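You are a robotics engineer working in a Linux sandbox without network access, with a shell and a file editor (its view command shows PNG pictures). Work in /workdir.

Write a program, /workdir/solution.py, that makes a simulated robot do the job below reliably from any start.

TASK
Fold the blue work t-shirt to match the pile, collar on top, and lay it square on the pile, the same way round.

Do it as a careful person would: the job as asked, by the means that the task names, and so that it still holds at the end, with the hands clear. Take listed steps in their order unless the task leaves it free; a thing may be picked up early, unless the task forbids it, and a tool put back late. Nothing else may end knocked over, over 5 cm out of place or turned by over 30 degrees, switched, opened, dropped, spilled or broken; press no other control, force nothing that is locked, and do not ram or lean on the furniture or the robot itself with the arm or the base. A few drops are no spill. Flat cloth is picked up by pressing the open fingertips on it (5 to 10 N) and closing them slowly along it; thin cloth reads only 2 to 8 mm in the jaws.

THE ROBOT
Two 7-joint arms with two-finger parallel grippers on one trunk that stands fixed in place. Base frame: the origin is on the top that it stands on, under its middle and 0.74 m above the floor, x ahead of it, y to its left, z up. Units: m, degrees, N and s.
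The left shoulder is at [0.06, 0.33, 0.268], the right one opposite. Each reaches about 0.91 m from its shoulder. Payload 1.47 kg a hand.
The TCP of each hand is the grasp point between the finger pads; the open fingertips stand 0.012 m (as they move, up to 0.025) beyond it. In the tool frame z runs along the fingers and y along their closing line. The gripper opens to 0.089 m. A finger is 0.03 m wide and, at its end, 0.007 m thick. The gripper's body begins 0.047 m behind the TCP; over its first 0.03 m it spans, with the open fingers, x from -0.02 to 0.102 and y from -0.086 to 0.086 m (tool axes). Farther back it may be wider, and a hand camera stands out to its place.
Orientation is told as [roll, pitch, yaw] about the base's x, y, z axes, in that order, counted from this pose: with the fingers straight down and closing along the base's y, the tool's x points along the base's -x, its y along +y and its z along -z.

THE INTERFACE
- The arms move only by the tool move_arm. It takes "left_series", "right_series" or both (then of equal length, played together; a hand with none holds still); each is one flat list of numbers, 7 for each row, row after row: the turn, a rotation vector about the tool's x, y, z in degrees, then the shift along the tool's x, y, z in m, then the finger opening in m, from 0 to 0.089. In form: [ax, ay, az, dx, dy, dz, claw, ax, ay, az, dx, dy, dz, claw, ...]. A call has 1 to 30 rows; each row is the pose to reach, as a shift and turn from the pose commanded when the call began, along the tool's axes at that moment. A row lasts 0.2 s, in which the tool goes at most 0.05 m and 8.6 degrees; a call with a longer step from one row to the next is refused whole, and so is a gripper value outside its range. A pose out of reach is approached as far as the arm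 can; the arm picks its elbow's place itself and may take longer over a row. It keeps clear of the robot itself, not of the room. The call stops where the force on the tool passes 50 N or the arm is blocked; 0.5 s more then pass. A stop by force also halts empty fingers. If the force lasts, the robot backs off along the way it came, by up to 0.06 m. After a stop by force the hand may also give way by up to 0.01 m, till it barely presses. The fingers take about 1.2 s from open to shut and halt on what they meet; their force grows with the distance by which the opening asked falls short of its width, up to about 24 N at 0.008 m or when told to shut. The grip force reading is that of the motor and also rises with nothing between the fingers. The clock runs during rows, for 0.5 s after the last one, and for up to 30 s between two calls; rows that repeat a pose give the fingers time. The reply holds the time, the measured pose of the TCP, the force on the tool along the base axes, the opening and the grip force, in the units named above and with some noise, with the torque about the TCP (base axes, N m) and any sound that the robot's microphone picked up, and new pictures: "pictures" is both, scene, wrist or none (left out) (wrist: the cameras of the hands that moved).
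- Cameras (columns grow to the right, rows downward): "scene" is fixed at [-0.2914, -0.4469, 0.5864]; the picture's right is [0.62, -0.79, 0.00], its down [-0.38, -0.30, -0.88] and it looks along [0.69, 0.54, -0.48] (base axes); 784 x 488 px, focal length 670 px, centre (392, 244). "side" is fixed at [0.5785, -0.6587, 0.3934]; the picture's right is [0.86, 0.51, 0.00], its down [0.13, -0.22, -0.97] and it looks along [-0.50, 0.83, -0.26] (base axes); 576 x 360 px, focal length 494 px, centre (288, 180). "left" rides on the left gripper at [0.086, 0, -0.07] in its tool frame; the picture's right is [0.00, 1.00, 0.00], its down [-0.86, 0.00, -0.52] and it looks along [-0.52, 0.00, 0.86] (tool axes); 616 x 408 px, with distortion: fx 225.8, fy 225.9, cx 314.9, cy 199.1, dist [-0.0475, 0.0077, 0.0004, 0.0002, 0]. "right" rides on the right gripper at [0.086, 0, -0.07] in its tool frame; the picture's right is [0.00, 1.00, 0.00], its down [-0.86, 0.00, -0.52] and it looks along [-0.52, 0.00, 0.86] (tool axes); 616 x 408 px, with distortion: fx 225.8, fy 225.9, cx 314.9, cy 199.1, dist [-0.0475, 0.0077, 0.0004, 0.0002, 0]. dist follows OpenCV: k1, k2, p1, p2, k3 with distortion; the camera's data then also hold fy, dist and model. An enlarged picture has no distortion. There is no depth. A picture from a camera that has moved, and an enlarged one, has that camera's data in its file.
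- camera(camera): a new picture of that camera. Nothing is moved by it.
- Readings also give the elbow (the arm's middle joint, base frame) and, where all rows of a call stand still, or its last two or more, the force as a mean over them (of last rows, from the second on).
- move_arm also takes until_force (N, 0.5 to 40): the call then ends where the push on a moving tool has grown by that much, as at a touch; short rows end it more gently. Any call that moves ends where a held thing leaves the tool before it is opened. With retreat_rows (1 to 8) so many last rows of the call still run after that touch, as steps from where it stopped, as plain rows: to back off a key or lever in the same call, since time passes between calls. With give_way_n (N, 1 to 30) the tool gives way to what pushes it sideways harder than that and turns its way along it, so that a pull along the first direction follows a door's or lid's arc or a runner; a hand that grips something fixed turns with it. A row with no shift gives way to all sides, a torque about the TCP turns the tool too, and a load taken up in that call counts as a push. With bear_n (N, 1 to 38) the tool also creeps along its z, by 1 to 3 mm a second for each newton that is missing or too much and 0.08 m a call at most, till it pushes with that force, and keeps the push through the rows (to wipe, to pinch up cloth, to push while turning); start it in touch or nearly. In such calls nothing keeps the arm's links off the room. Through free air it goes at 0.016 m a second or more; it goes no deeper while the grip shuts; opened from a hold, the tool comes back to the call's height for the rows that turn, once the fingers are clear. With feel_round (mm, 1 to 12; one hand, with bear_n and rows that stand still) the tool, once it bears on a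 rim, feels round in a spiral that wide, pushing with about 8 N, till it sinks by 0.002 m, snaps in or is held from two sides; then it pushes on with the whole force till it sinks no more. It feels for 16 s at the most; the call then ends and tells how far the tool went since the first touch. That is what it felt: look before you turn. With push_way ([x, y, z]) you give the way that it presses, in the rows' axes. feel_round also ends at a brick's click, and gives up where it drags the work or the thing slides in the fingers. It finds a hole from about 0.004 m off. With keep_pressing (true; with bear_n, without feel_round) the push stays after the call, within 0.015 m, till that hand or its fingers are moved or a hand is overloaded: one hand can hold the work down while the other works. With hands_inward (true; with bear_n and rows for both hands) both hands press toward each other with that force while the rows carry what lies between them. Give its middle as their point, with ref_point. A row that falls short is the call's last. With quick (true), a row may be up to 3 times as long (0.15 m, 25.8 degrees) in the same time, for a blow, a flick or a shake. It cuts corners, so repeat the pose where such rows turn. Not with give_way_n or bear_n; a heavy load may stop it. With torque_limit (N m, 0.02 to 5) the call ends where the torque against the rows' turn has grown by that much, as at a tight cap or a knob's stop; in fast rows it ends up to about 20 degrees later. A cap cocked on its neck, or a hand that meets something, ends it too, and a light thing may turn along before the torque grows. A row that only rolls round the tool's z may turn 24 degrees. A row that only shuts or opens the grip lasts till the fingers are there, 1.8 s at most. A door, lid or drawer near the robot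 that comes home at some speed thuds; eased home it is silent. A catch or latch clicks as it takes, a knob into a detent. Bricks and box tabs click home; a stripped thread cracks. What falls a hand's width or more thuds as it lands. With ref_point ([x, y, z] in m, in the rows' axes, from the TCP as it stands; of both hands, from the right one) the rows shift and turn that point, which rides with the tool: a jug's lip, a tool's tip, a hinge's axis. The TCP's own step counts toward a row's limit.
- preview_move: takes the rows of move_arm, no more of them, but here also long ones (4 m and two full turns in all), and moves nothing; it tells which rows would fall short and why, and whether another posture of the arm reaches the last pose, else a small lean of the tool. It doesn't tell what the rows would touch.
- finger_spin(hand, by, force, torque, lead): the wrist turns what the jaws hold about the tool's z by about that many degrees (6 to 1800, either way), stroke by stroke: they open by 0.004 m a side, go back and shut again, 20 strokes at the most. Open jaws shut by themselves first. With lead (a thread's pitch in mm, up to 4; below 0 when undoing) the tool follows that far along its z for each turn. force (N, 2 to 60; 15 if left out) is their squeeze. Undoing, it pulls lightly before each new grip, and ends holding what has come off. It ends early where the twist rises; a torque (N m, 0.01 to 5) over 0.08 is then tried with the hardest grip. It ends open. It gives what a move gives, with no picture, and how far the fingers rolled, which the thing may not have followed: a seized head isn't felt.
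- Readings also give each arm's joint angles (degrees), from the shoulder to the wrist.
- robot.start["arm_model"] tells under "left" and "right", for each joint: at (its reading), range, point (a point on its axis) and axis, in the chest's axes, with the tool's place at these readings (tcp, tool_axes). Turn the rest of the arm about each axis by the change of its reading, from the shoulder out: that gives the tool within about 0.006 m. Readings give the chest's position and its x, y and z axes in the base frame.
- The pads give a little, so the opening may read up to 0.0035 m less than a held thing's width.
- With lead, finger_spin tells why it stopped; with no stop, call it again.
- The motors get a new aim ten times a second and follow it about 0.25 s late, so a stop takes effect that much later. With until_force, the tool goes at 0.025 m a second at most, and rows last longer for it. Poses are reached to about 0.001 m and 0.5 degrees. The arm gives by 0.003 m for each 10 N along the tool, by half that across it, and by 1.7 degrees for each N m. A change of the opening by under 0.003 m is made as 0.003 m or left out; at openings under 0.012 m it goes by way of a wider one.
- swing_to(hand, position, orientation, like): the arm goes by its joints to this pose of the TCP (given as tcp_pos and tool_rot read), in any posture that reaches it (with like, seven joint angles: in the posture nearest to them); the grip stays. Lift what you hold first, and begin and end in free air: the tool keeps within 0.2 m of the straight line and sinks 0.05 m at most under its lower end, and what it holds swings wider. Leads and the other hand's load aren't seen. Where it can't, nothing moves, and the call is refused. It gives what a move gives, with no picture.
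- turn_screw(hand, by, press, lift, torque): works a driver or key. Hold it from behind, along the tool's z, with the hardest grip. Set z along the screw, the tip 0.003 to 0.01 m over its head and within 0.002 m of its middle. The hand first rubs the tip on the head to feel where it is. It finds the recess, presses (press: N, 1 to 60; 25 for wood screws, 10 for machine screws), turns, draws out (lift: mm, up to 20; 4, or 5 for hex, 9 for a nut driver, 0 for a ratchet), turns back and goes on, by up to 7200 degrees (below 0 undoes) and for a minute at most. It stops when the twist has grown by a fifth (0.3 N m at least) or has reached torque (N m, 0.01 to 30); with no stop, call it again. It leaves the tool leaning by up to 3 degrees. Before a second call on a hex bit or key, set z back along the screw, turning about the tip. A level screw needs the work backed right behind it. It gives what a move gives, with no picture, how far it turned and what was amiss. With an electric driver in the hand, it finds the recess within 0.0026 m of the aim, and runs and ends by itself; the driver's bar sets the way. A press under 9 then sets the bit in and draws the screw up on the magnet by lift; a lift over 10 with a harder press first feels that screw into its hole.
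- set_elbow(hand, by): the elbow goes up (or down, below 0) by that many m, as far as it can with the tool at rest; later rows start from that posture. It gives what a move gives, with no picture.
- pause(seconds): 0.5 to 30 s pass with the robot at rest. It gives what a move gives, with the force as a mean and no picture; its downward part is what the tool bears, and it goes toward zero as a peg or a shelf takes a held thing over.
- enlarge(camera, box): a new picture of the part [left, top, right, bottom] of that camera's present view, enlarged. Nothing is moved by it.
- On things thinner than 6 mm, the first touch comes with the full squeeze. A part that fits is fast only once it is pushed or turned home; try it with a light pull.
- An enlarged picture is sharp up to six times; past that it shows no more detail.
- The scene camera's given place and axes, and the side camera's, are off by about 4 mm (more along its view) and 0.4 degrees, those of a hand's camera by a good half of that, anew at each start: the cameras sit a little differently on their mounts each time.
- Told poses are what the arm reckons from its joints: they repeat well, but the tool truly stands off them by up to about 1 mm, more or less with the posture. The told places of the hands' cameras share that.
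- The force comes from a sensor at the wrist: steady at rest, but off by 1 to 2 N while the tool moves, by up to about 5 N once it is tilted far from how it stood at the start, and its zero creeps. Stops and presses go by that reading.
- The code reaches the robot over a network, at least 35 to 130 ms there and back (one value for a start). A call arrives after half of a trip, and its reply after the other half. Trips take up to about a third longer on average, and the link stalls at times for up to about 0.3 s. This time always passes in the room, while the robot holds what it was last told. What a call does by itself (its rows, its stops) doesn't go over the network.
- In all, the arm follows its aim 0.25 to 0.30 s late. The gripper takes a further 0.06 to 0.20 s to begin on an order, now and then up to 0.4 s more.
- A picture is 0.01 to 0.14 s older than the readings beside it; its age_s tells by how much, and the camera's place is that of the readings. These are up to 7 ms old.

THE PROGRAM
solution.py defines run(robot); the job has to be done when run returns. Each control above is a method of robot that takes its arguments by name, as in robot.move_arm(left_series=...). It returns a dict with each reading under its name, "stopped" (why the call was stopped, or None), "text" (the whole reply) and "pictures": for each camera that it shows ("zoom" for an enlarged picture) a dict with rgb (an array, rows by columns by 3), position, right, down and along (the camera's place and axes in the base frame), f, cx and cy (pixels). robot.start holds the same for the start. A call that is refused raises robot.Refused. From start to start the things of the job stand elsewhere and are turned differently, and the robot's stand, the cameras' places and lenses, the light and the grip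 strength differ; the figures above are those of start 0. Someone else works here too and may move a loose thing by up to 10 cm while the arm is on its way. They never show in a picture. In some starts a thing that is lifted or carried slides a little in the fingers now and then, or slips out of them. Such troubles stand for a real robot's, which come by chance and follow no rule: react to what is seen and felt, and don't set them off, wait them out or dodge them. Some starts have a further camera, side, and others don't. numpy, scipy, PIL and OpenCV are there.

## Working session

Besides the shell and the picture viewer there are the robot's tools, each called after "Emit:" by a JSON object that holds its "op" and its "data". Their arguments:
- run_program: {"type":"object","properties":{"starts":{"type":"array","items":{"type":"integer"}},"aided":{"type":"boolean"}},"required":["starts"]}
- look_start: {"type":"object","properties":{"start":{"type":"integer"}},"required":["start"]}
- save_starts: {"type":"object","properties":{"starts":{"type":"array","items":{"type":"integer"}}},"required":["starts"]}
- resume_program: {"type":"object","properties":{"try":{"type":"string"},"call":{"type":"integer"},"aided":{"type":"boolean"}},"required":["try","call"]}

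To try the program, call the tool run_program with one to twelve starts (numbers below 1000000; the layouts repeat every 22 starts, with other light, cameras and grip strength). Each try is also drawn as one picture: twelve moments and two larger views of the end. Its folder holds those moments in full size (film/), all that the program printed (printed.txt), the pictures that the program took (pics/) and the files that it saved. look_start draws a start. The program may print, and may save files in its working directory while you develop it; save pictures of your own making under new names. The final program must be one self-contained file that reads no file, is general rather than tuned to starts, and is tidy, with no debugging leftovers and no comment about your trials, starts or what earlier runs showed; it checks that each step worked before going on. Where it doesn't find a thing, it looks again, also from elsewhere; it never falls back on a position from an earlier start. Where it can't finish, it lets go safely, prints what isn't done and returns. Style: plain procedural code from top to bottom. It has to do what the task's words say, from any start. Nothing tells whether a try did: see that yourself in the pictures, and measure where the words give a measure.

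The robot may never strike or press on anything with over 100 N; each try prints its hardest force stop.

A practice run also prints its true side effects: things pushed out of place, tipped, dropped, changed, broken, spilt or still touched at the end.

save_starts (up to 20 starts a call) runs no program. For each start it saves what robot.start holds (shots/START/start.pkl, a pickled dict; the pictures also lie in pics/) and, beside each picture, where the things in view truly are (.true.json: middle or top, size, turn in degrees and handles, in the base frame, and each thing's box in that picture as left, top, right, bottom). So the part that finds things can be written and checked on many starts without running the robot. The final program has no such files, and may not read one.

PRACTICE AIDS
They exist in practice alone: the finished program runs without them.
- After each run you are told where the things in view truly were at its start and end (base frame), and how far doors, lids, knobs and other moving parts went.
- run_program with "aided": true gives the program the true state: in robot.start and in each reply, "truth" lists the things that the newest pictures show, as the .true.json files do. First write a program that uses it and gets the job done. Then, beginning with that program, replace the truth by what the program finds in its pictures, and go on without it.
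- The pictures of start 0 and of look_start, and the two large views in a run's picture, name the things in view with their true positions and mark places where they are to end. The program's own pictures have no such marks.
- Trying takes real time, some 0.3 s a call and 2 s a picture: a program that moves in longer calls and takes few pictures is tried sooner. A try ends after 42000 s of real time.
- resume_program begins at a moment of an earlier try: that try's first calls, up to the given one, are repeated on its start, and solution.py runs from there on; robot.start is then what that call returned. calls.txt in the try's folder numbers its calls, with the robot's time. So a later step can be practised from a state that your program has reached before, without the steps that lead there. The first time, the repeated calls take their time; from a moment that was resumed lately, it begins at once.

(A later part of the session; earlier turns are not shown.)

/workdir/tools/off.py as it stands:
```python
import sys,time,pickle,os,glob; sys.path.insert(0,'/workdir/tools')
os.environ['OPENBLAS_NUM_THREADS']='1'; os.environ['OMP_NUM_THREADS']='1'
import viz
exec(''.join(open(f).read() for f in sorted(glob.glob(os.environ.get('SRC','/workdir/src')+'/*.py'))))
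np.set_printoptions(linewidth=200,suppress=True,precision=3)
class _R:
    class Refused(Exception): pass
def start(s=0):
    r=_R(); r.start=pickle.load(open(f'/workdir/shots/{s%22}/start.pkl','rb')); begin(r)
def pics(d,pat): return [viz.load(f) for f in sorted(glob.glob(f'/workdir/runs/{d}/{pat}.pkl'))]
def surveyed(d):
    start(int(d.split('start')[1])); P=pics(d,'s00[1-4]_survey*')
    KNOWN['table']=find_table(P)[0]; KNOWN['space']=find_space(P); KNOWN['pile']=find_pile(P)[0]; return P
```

```bash
cd /workdir; (python3 tools/table.py '049*' > /tmp/tab.txt 2>&1 &) ; python3 tools/final.py '049*' 2>&1 | tail -14; for d in runs/049*; do cat $d/printed.txt 2>/dev/null; done; sleep 25; cat /tmp/tab.txt
```

```text
D20 049/548  sh  134 -139 mid  131 -136 back  130 -137 len  180 -181 | pile sh  138 -138 mid  137 -139 back  132 -140 len  171 -179 | over 18
B21 049/549  sh  136 -141 mid  133 -142 back  134 -138 len  186 -180 | pile sh  138 -138 mid  136 -138 back  132 -139 len  172 -178 | over 20
A0  049/550  sh  159 -136 mid  156 -141 back  130 -136 len  187 -180 | pile sh  137 -140 mid  135 -139 back  131 -138 len  170 -179 | over 23
B1  049/551  sh  135 -158 mid  137 -151 back  140 -145 len  186 -184 | pile sh  138 -139 mid  137 -139 back  132 -140 len  174 -179 | over 20
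C2  049/552  sh  135 -150 mid  133 -148 back  130 -141 len  175 -184 | pile sh  138 -139 mid  137 -139 back  132 -137 len  175 -177 | over 12
D3  049/553  sh  146 -147 mid  137 -147 back  131 -138 len  184 -182 | pile sh  138 -138 mid  137 -139 back  132 -140 len  171 -179 | over 17
D4  049/554  sh  139 -152 mid  138 -146 back  133 -137 len  188 -186 | pile sh  139 -139 mid  138 -139 back  133 -141 len  172 -179 | over 21
B5  049/555  sh  133 -156 mid  131 -150 back  126 -139 len  175 -186 | pile sh  137 -138 mid  136 -139 back  131 -139 len  171 -178 | over 19
A6  049/556  sh  140 -146 mid  133 -141 back  130 -139 len  182 -180 | pile sh  136 -142 mid  135 -138 back  131 -137 len  170 -178 | over 24
C7  049/557  sh  153 -134 mid  144 -133 back  132 -132 len  194 -183 | pile sh  138 -140 mid  136 -139 back  132 -138 len  175 -178 | over 25
D8  049/558  sh  138 -141 mid  134 -142 back  126 -136 len  192 -176 | pile sh  137 -137 mid  135 -138 back  131 -139 len  170 -178 | over 27
B9  049/559  sh  145 -147 mid  153 -143 back  148 -137 len  178 -192 | pile sh  139 -140 mid  137 -140 back  133 -141 len  175 -179 | over 18
A0  049/550 strip 249 top 243 off  -0 | sh 295 mid 297 ctr  11 len 187 ridge  32
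A6  049/556 strip 250 top 243 off   4 | sh 286 mid 274 ctr  -3 len 182 ridge  56
B5  049/555 strip 242 top 236 off   0 | sh 289 mid 280 ctr -12 len 175 ridge  37
B9  049/559 strip 248 top 253 off  -2 | sh 293 mid 296 ctr  -1 len 178 ridge  47
B21 049/549 strip 256 top 248 off  11 | sh 277 mid 275 ctr  -3 len 186 ridge  50
B1  049/551 strip 262 top 260 off  -2 | sh 293 mid 288 ctr -12 len 186 ridge  55
C2  049/552 strip 248 top 237 off   8 | sh 284 mid 281 ctr  -7 len 175 ridge  40
C7  049/557 strip 252 top 245 off   2 | sh 286 mid 277 ctr   9 len 194 ridge  58
D20 049/548 strip 245 top 238 off -10 | sh 273 mid 267 ctr  -3 len 180 ridge  44
D8  049/558 strip 246 top 240 off   4 | sh 279 mid 276 ctr  -2 len 192 ridge  43
D4  049/554 strip 248 top 237 off  -2 | sh 291 mid 284 ctr  -6 len 188 ridge  49
D3  049/553 strip 254 top 246 off  -2 | sh 294 mid 284 ctr  -1 len 184 ridge  21
```

View /workdir/view/a.jpg

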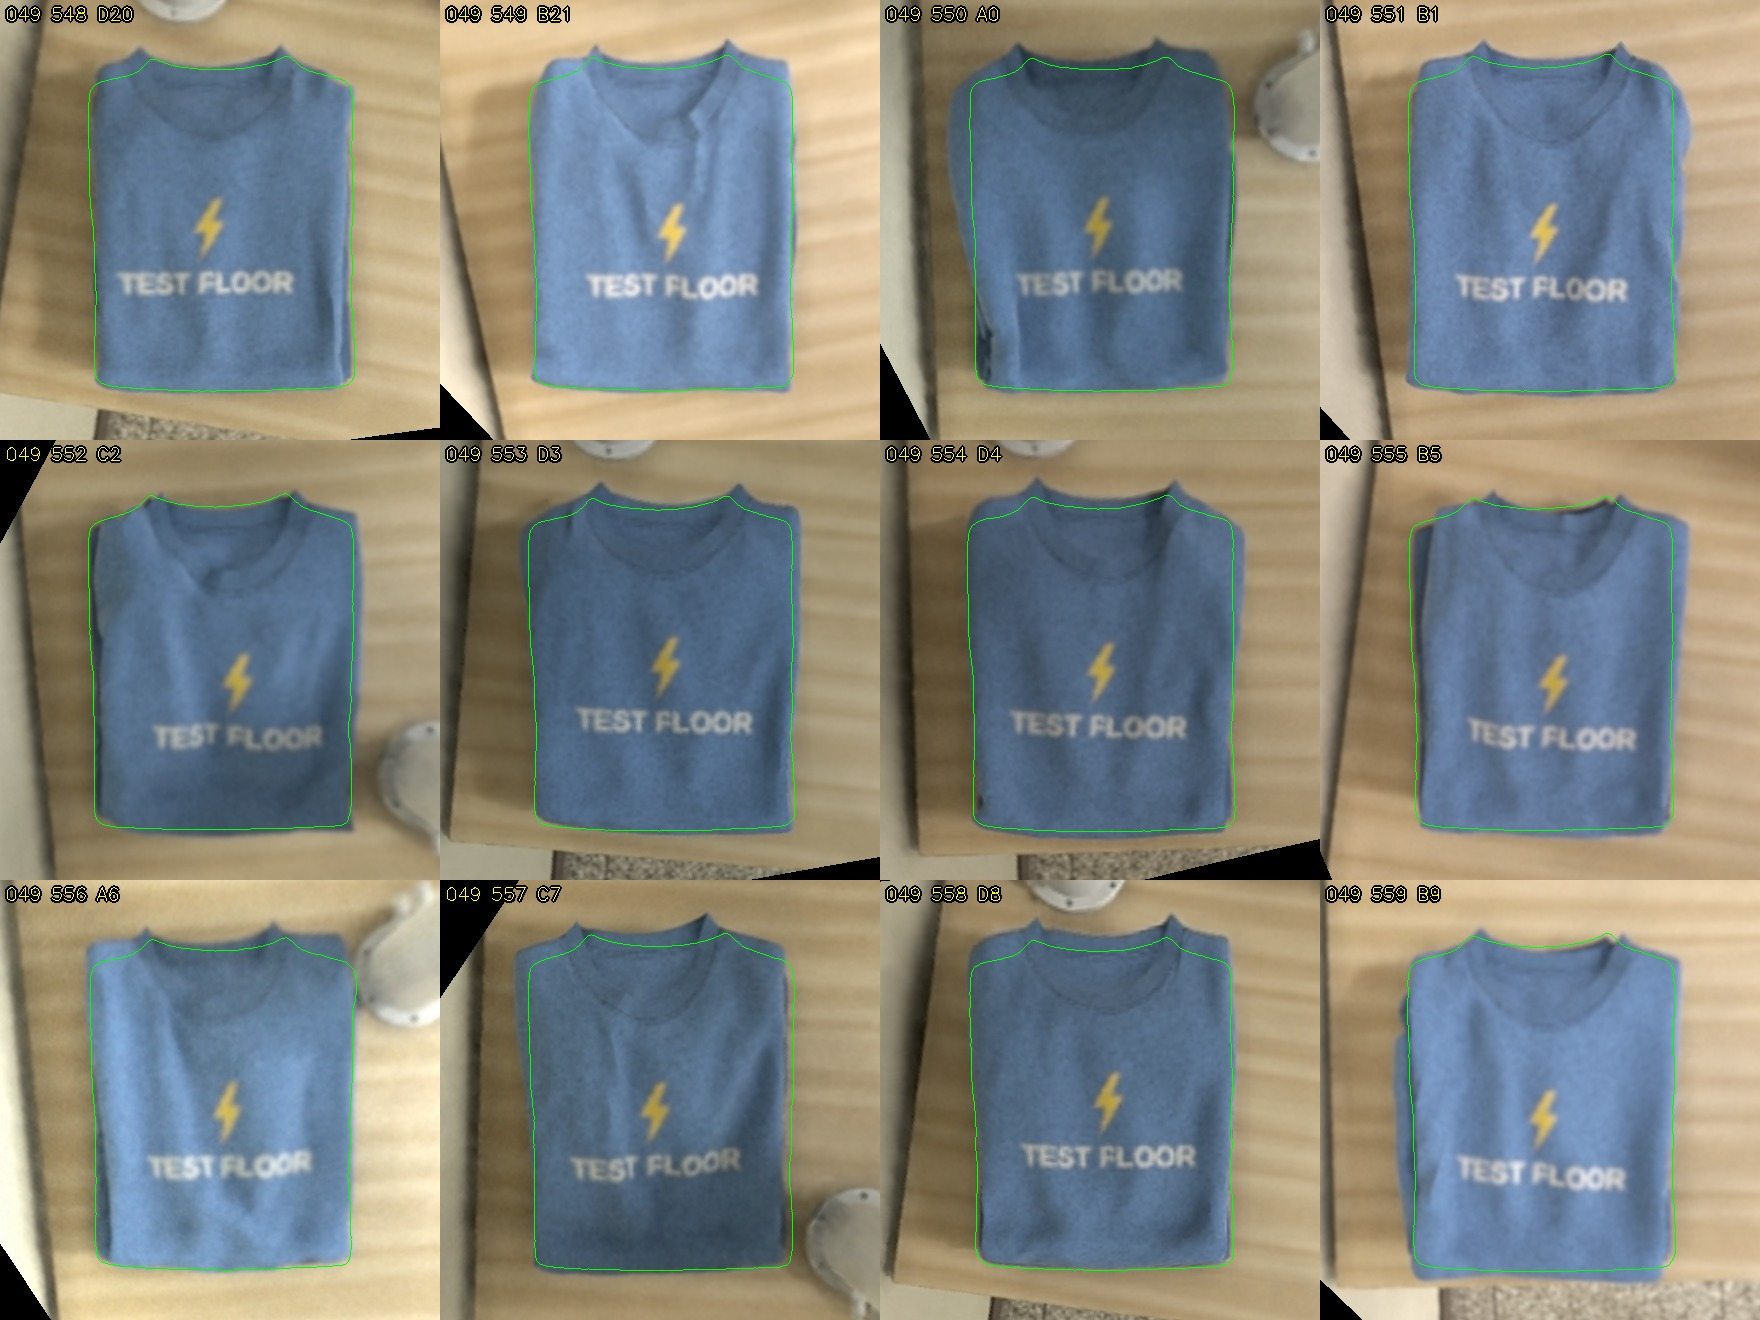

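```bash
cd /workdir && cmp solution.py src_049/solution.txt && echo same && wc -l solution.py && ls
```

```text
same
1196 solution.py
dev
pics
runs
shots
solution.py
src
src_038
src_040
src_041
src_042
src_043
src_044
src_046
src_047
src_048
src_049
start0
tools
view
```

Emit:
{"op": "run_program", "data": {"starts": [560,561,562,563,564,565,566,567,568,569,570,571]}}

```text
start 560: the program ran to its end; ended at 334 s after 104 calls; force stops 0; side effects: none; picture: runs/050_start560/film.png
truly, at the start (base frame, m): blue work t-shirt middle [0.273, -0.003, 0.02], its own corners (two of the hem, then the upper outer ends) [[0.187, -0.225, 0.002], [0.351, 0.211, 0.002], [0.321, 0.3, 0.016], [0.175, -0.293, 0.017]], the middle of its top edge [0.24, 0.03, 0.058], 28% lying open
truly, at the end (base frame, m): blue work t-shirt middle [0.15, -0.563, 0.074], its own corners (two of the hem, then the upper outer ends) [[0.013, -0.604, 0.072], [0.026, -0.515, 0.078], [0.044, -0.608, 0.086], [0.075, -0.555, 0.07]], the middle of its top edge [-0.031, -0.562, 0.06], 27% lying open

start 561: the program ran to its end; ended at 330 s after 103 calls; force stops 0; side effects: none; picture: runs/050_start561/film.png
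truly, at the start (base frame, m): blue work t-shirt middle [0.277, 0.023, 0.019], its own corners (two of the hem, then the upper outer ends) [[0.437, -0.15, 0.002], [0.125, 0.192, 0.001], [0.034, 0.2, 0.019], [0.487, -0.193, 0.016]], the middle of its top edge [0.2, -0.002, 0.041], 29% lying open; folded work t-shirt middle [0.582, -0.392, 0.049], turned 129.0 degrees
truly, at the end (base frame, m): blue work t-shirt middle [0.59, -0.378, 0.074], its own corners (two of the hem, then the upper outer ends) [[0.533, -0.541, 0.063], [0.468, -0.455, 0.063], [0.555, -0.462, 0.081], [0.505, -0.383, 0.079]], the middle of its top edge [0.442, -0.477, 0.061], 28% lying open

start 562: the program ran to its end; ended at 340 s after 103 calls; force stops 0; side effects: none; picture: runs/050_start562/film.png
truly, at the start (base frame, m): blue work t-shirt middle [0.26, 0.023, 0.019], its own corners (two of the hem, then the upper outer ends) [[0.441, -0.123, 0.002], [0.079, 0.161, 0.002], [-0.006, 0.16, 0.012], [0.504, -0.163, 0.016]], the middle of its top edge [0.177, -0.057, 0.005], 30% lying open; folded work t-shirt middle [0.559, -0.438, 0.049], turned 128.0 degrees; folded work t-shirt middle [0.544, -0.436, 0.029], turned 129.0 degrees; folded work t-shirt middle [0.543, -0.443, 0.009], turned 126.0 degrees
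truly, at the end (base frame, m): blue work t-shirt middle [0.566, -0.424, 0.074], its own corners (two of the hem, then the upper outer ends) [[0.496, -0.534, 0.077], [0.424, -0.486, 0.064], [0.497, -0.482, 0.076], [0.485, -0.466, 0.092]], the middle of its top edge [0.42, -0.523, 0.061], 28% lying open

start 563: the program ran to its end; ended at 327 s after 98 calls; force stops 0; side effects: none; picture: runs/050_start563/film.png
truly, at the start (base frame, m): blue work t-shirt middle [0.313, 0.324, 0.018], its own corners (two of the hem, then the upper outer ends) [[0.339, 0.09, 0.002], [0.289, 0.549, 0.002], [0.209, 0.615, 0.016], [0.354, 0.012, 0.017]], the middle of its top edge [0.225, 0.324, 0.028], 31% lying open; folded work t-shirt middle [0.366, -0.266, 0.049], turned 85.0 degrees; folded work t-shirt middle [0.356, -0.255, 0.029], turned 86.0 degrees; folded work t-shirt middle [0.351, -0.257, 0.009], turned 83.0 degrees
truly, at the end (base frame, m): blue work t-shirt middle [0.38, -0.265, 0.073], its own corners (two of the hem, then the upper outer ends) [[0.232, -0.333, 0.069], [0.241, -0.193, 0.065], [0.301, -0.244, 0.065], [0.314, -0.219, 0.077]], the middle of its top edge [0.197, -0.247, 0.061], 28% lying open

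start 564: the program ran to its end; ended at 319 s after 98 calls; force stops 0; side effects: none; picture: runs/050_start564/film.png
truly, at the start (base frame, m): blue work t-shirt middle [0.303, 0.267, 0.019], its own corners (two of the hem, then the upper outer ends) [[0.358, 0.037, 0.002], [0.239, 0.482, 0.002], [0.175, 0.544, 0.02], [0.387, -0.026, 0.011]], the middle of its top edge [0.208, 0.256, 0.018], 29% lying open; folded work t-shirt middle [0.367, -0.236, 0.049], turned 88.0 degrees; folded work t-shirt middle [0.356, -0.23, 0.029], turned 89.0 degrees
truly, at the end (base frame, m): blue work t-shirt middle [0.381, -0.233, 0.074], its own corners (two of the hem, then the upper outer ends) [[0.236, -0.303, 0.064], [0.263, -0.202, 0.061], [0.282, -0.254, 0.064], [0.312, -0.17, 0.085]], the middle of its top edge [0.198, -0.243, 0.061], 28% lying open

start 565: the program ran to its end; ended at 320 s after 103 calls; force stops 0; side effects: none; picture: runs/050_start565/film.png
truly, at the start (base frame, m): blue work t-shirt middle [0.209, 0.049, 0.02], its own corners (two of the hem, then the upper outer ends) [[0.403, -0.088, 0.002], [0.021, 0.173, 0.002], [-0.078, 0.17, 0.024], [0.463, -0.129, 0.013]], the middle of its top edge [0.186, 0.021, 0.041], 29% lying open; folded work t-shirt middle [0.558, -0.352, 0.049], turned 140.0 degrees; folded work t-shirt middle [0.553, -0.36, 0.029], turned 141.0 degrees; folded work t-shirt middle [0.551, -0.366, 0.009], turned 138.0 degrees
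truly, at the end (base frame, m): blue work t-shirt middle [0.568, -0.349, 0.072], its own corners (two of the hem, then the upper outer ends) [[0.513, -0.511, 0.064], [0.428, -0.428, 0.066], [0.546, -0.424, 0.065], [0.467, -0.385, 0.085]], the middle of its top edge [0.453, -0.483, 0.061], 28% lying open

start 566: the program ran to its end; ended at 337 s after 103 calls; force stops 0; side effects: none; picture: runs/050_start566/film.png
truly, at the start (base frame, m): blue work t-shirt middle [0.152, -0.049, 0.02], its own corners (two of the hem, then the upper outer ends) [[0.238, -0.27, 0.002], [0.073, 0.162, 0.002], [-0.023, 0.212, 0.017], [0.254, -0.347, 0.016]], the middle of its top edge [0.134, -0.036, 0.041], 28% lying open; folded work t-shirt middle [0.528, -0.394, 0.049], turned 124.0 degrees; folded work t-shirt middle [0.514, -0.391, 0.029], turned 125.0 degrees; folded work t-shirt middle [0.515, -0.401, 0.009], turned 123.0 degrees
truly, at the end (base frame, m): blue work t-shirt middle [0.545, -0.383, 0.073], its own corners (two of the hem, then the upper outer ends) [[0.486, -0.562, 0.068], [0.399, -0.442, 0.063], [0.444, -0.395, 0.072], [0.453, -0.399, 0.082]], the middle of its top edge [0.4, -0.486, 0.061], 27% lying open

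start 567: the program ran to its end; ended at 333 s after 103 calls; force stops 0; side effects: none; picture: runs/050_start567/film.png
truly, at the start (base frame, m): blue work t-shirt middle [0.206, 0.053, 0.02], its own corners (two of the hem, then the upper outer ends) [[0.295, 0.269, 0.002], [0.121, -0.157, 0.001], [0.153, -0.241, 0.017], [0.324, 0.341, 0.012]], the middle of its top edge [0.229, 0.014, 0.047], 29% lying open; folded work t-shirt middle [0.251, 0.57, 0.049], turned -85.0 degrees; folded work t-shirt middle [0.26, 0.572, 0.029], turned -84.0 degrees
truly, at the end (base frame, m): blue work t-shirt middle [0.236, 0.569, 0.075], its own corners (two of the hem, then the upper outer ends) [[0.344, 0.647, 0.073], [0.38, 0.524, 0.067], [0.347, 0.544, 0.078], [0.339, 0.597, 0.076]], the middle of its top edge [0.419, 0.579, 0.06], 29% lying open

start 568: the program ran to its end; ended at 341 s after 103 calls; force stops 0; side effects: none; picture: runs/050_start568/film.png
truly, at the start (base frame, m): blue work t-shirt middle [0.189, 0.013, 0.02], its own corners (two of the hem, then the upper outer ends) [[0.353, -0.155, 0.002], [0.022, 0.168, 0.002], [-0.076, 0.173, 0.013], [0.418, -0.188, 0.017]], the middle of its top edge [0.171, 0.004, 0.042], 28% lying open; folded work t-shirt middle [0.578, -0.443, 0.049], turned 128.0 degrees; folded work t-shirt middle [0.563, -0.441, 0.029], turned 129.0 degrees; folded work t-shirt middle [0.562, -0.448, 0.009], turned 127.0 degrees
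truly, at the end (base frame, m): blue work t-shirt middle [0.59, -0.438, 0.074], its own corners (two of the hem, then the upper outer ends) [[0.504, -0.566, 0.064], [0.42, -0.458, 0.069], [0.534, -0.506, 0.084], [0.52, -0.505, 0.069]], the middle of its top edge [0.44, -0.541, 0.061], 29% lying open

start 569: the program ran to its end; ended at 336 s after 103 calls; force stops 0; side effects: none; picture: runs/050_start569/film.png
truly, at the start (base frame, m): blue work t-shirt middle [0.299, 0.019, 0.019], its own corners (two of the hem, then the upper outer ends) [[0.481, -0.129, 0.002], [0.118, 0.157, 0.002], [0.023, 0.153, 0.015], [0.543, -0.165, 0.017]], the middle of its top edge [0.226, -0.053, 0.008], 30% lying open; folded work t-shirt middle [0.563, -0.408, 0.049], turned 139.0 degrees; folded work t-shirt middle [0.557, -0.415, 0.029], turned 140.0 degrees; folded work t-shirt middle [0.556, -0.421, 0.009], turned 137.0 degrees
truly, at the end (base frame, m): blue work t-shirt middle [0.571, -0.394, 0.073], its own corners (two of the hem, then the upper outer ends) [[0.555, -0.57, 0.067], [0.456, -0.487, 0.065], [0.483, -0.448, 0.076], [0.486, -0.434, 0.086]], the middle of its top edge [0.448, -0.525, 0.061], 28% lying open

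start 570: the program ran to its end; ended at 308 s after 98 calls; force stops 0; side effects: none; picture: runs/050_start570/film.png
truly, at the start (base frame, m): blue work t-shirt middle [0.35, 0.254, 0.019], its own corners (two of the hem, then the upper outer ends) [[0.436, 0.036, 0.002], [0.262, 0.463, 0.002], [0.183, 0.512, 0.012], [0.463, -0.031, 0.015]], the middle of its top edge [0.255, 0.235, 0.01], 30% lying open; folded work t-shirt middle [0.355, -0.235, 0.049], turned 99.0 degrees; folded work t-shirt middle [0.346, -0.234, 0.029], turned 100.0 degrees; folded work t-shirt middle [0.341, -0.244, 0.009], turned 98.0 degrees
truly, at the end (base frame, m): blue work t-shirt middle [0.373, -0.232, 0.073], its own corners (two of the hem, then the upper outer ends) [[0.252, -0.305, 0.063], [0.221, -0.166, 0.064], [0.283, -0.263, 0.082], [0.298, -0.279, 0.076]], the middle of its top edge [0.194, -0.25, 0.061], 28% lying open

start 571: the program ran to its end; ended at 335 s after 103 calls; force stops 0; side effects: none; picture: runs/050_start571/film.png
truly, at the start (base frame, m): blue work t-shirt middle [0.296, 0.019, 0.019], its own corners (two of the hem, then the upper outer ends) [[0.477, -0.129, 0.002], [0.116, 0.16, 0.002], [0.027, 0.151, 0.016], [0.534, -0.164, 0.017]], the middle of its top edge [0.222, -0.03, 0.035], 29% lying open; folded work t-shirt middle [0.54, -0.445, 0.049], turned 123.0 degrees; folded work t-shirt middle [0.527, -0.443, 0.029], turned 124.0 degrees; folded work t-shirt middle [0.528, -0.452, 0.009], turned 121.0 degrees
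truly, at the end (base frame, m): blue work t-shirt middle [0.549, -0.441, 0.074], its own corners (two of the hem, then the upper outer ends) [[0.465, -0.592, 0.069], [0.415, -0.489, 0.066], [0.437, -0.457, 0.076], [0.462, -0.477, 0.089]], the middle of its top edge [0.399, -0.543, 0.061], 28% lying open
```

```bash
cd /workdir && python3 tools/final.py '050*' && python3 tools/table.py '050*'; for d in runs/050*; do echo $d; cat $d/printed.txt; done; cat tools/final.py
```

```text
A10 050/560  sh  137 -157 mid  135 -153 back  134 -139 len  186 -178 | pile sh  138 -140 mid  136 -141 back  135 -138 len  170 -178 | over 23
B11 050/561  sh  132 -156 mid  130 -147 back  128 -144 len  183 -184 | pile sh  138 -139 mid  136 -139 back  132 -140 len  172 -178 | over 19
B12 050/562  sh  134 -154 mid  132 -148 back  132 -146 len  186 -186 | pile sh  139 -139 mid  137 -139 back  133 -141 len  175 -179 | over 20
D13 050/563  sh  137 -136 mid  137 -141 back  130 -137 len  188 -181 | pile sh  139 -138 mid  137 -139 back  133 -141 len  170 -179 | over 26
D14 050/564  sh  140 -146 mid  136 -141 back  126 -138 len  191 -183 | pile sh  139 -139 mid  137 -140 back  132 -141 len  174 -179 | over 20
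b15 050/565  sh  150 -135 mid  144 -136 back  135 -137 len  186 -178 | pile sh  138 -139 mid  136 -139 back  132 -140 len  174 -178 | over 19
b16 050/566  sh  156 -135 mid  148 -136 back  128 -137 len  172 -187 | pile sh  138 -139 mid  137 -139 back  133 -140 len  174 -179 | over 18
C17 050/567  sh  145 -151 mid  142 -147 back  132 -150 len  182 -187 | pile sh  137 -139 mid  135 -139 back  131 -140 len  174 -179 | over 14
B18 050/568  sh  140 -153 mid  140 -144 back  141 -136 len  189 -184 | pile sh  139 -139 mid  137 -139 back  132 -140 len  174 -179 | over 26
B19 050/569  sh  140 -154 mid  136 -148 back  128 -139 len  179 -185 | pile sh  139 -139 mid  138 -139 back  133 -144 len  174 -179 | over 16
D20 050/570  sh  141 -155 mid  140 -145 back  135 -138 len  177 -186 | pile sh  139 -139 mid  137 -140 back  133 -141 len  172 -179 | over 17
B21 050/571  sh  151 -135 mid  146 -136 back  130 -136 len  187 -182 | pile sh  138 -139 mid  137 -139 back  132 -140 len  175 -178 | over 18
A10 050/560 strip 249 top 243 off  -1 | sh 294 mid 288 ctr -10 len 186 ridge  30
b15 050/565 strip 236 top 242 off -11 | sh 284 mid 280 ctr   7 len 186 ridge  38
B11 050/561 strip 245 top 246 off   2 | sh 288 mid 277 ctr -12 len 183 ridge  23
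b16 050/566 strip 247 top 249 off   2 | sh 291 mid 284 ctr  10 len 172 ridge  47
B21 050/571 strip 253 top 249 off   2 | sh 285 mid 282 ctr   8 len 187 ridge  24
B19 050/569 strip 253 top 252 off   1 | sh 294 mid 284 ctr  -7 len 179 ridge  29
B12 050/562 strip 254 top 245 off  -2 | sh 288 mid 280 ctr -10 len 186 ridge  35
B18 050/568 strip 257 top 258 off  -3 | sh 293 mid 284 ctr  -6 len 189 ridge  54
C17 050/567 strip 250 top 243 off   8 | sh 296 mid 290 ctr  -3 len 182 ridge  60
D14 050/564 strip 242 top 234 off   5 | sh 286 mid 277 ctr  -3 len 191 ridge  36
D13 050/563 strip 249 top 242 off   4 | sh 273 mid 278 ctr   1 len 188 ridge  38
D20 050/570 strip 250 top 240 off  -3 | sh 296 mid 285 ctr  -7 len 177 ridge  66
runs/050_start560
runs/050_start561
runs/050_start562
runs/050_start563
runs/050_start564
runs/050_start565
runs/050_start566
runs/050_start567
runs/050_start568
runs/050_start569
runs/050_start570
runs/050_start571
# judge runs of the final build from pics/: pile before (green outline) and pack after, in the pile's frame
exec(open('/workdir/tools/off.py').read())
import json,shutil
KIND={**{k:'A' for k in (0,6,10)},**{k:'B' for k in (1,5,9,11,12,18,19,21)},15:'b',16:'b',**{k:'C' for k in (2,7,17)},**{k:'D' for k in (3,4,8,13,14,20)}}
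def load(f):
    p={k:np.array(v) if isinstance(v,list) else v for k,v in json.load(open(f[:-3]+'json')).items()}; p['rgb']=cv2.imread(f)[...,::-1].copy(); return p
S=440; res=.46/S; ims=[]; L=np.stack(np.meshgrid(*[np.arange(S)*-res+.23]*2,indexing='ij'),-1)
def outline(p,F,h):
    m=ndimage.binary_fill_holes(ndimage.binary_opening(np.nan_to_num(blueness(p,from_frame(F,L),h))>0.02,iterations=2)); lab=ndimage.label(m)[0]; m=lab==lab[S//2,S//2]; Q=L[m]*1000
    band=lambda a,b:Q[(Q[:,0]>a)&(Q[:,0]<b),1]
    return m,f"sh {band(80,200).max():4.0f} {band(80,200).min():4.0f} mid {band(-40,40).max():4.0f} {band(-40,40).min():4.0f} back {band(-200,-80).max():4.0f} {band(-200,-80).min():4.0f} len {Q[:,0].max():4.0f} {Q[:,0].min():4.0f}"
for d in sorted(sum([glob.glob('runs/'+a) for a in sys.argv[1].split(',')],[])):
    s=int(d.split('start')[1]); start(s)
    if not os.path.exists(d+'/kept'): shutil.copytree(d+'/pics',d+'/kept')
    P=[load(f) for f in sorted(glob.glob(d+'/kept/*t.png')) if '/000_' not in f]
    KNOWN['table']=find_table(P[:4])[0]; KNOWN['pile']=find_pile(P[:4])[0]
    V=[p for p in P[4:] if np.linalg.norm(p['position']-P[4]['position'])<.04]
    view_of_pile=lambda:[V[0]]; measure_pile(); F=KNOWN['pile']
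    m0,t0=outline(V[0],F,.055); m1,t1=outline(V[-1],F,.07); over=ndimage.distance_transform_edt(~m0)[m1].max()*res*1000
    print(f'{KIND[s%22]}{s%22:<2} {d[5:8]}/{s:<4}',t1,'| pile',t0,'| over %.0f'%over)
    im=np.uint8(255*(np.nan_to_num(np.stack([seen_at(V[-1],V[-1]['rgb'][...,c]*1.,from_frame(F,L),.072) for c in range(3)],-1))/255)**.75).copy()
    cv2.drawContours(im,cv2.findContours(np.uint8(m0),0,1)[0],-1,(0,255,0),1); ims.append(viz.label(im,d[5:].replace('_start',' ')+f' {KIND[s%22]}{s%22}'))
viz.tile(ims,4,'view/a.jpg')
```

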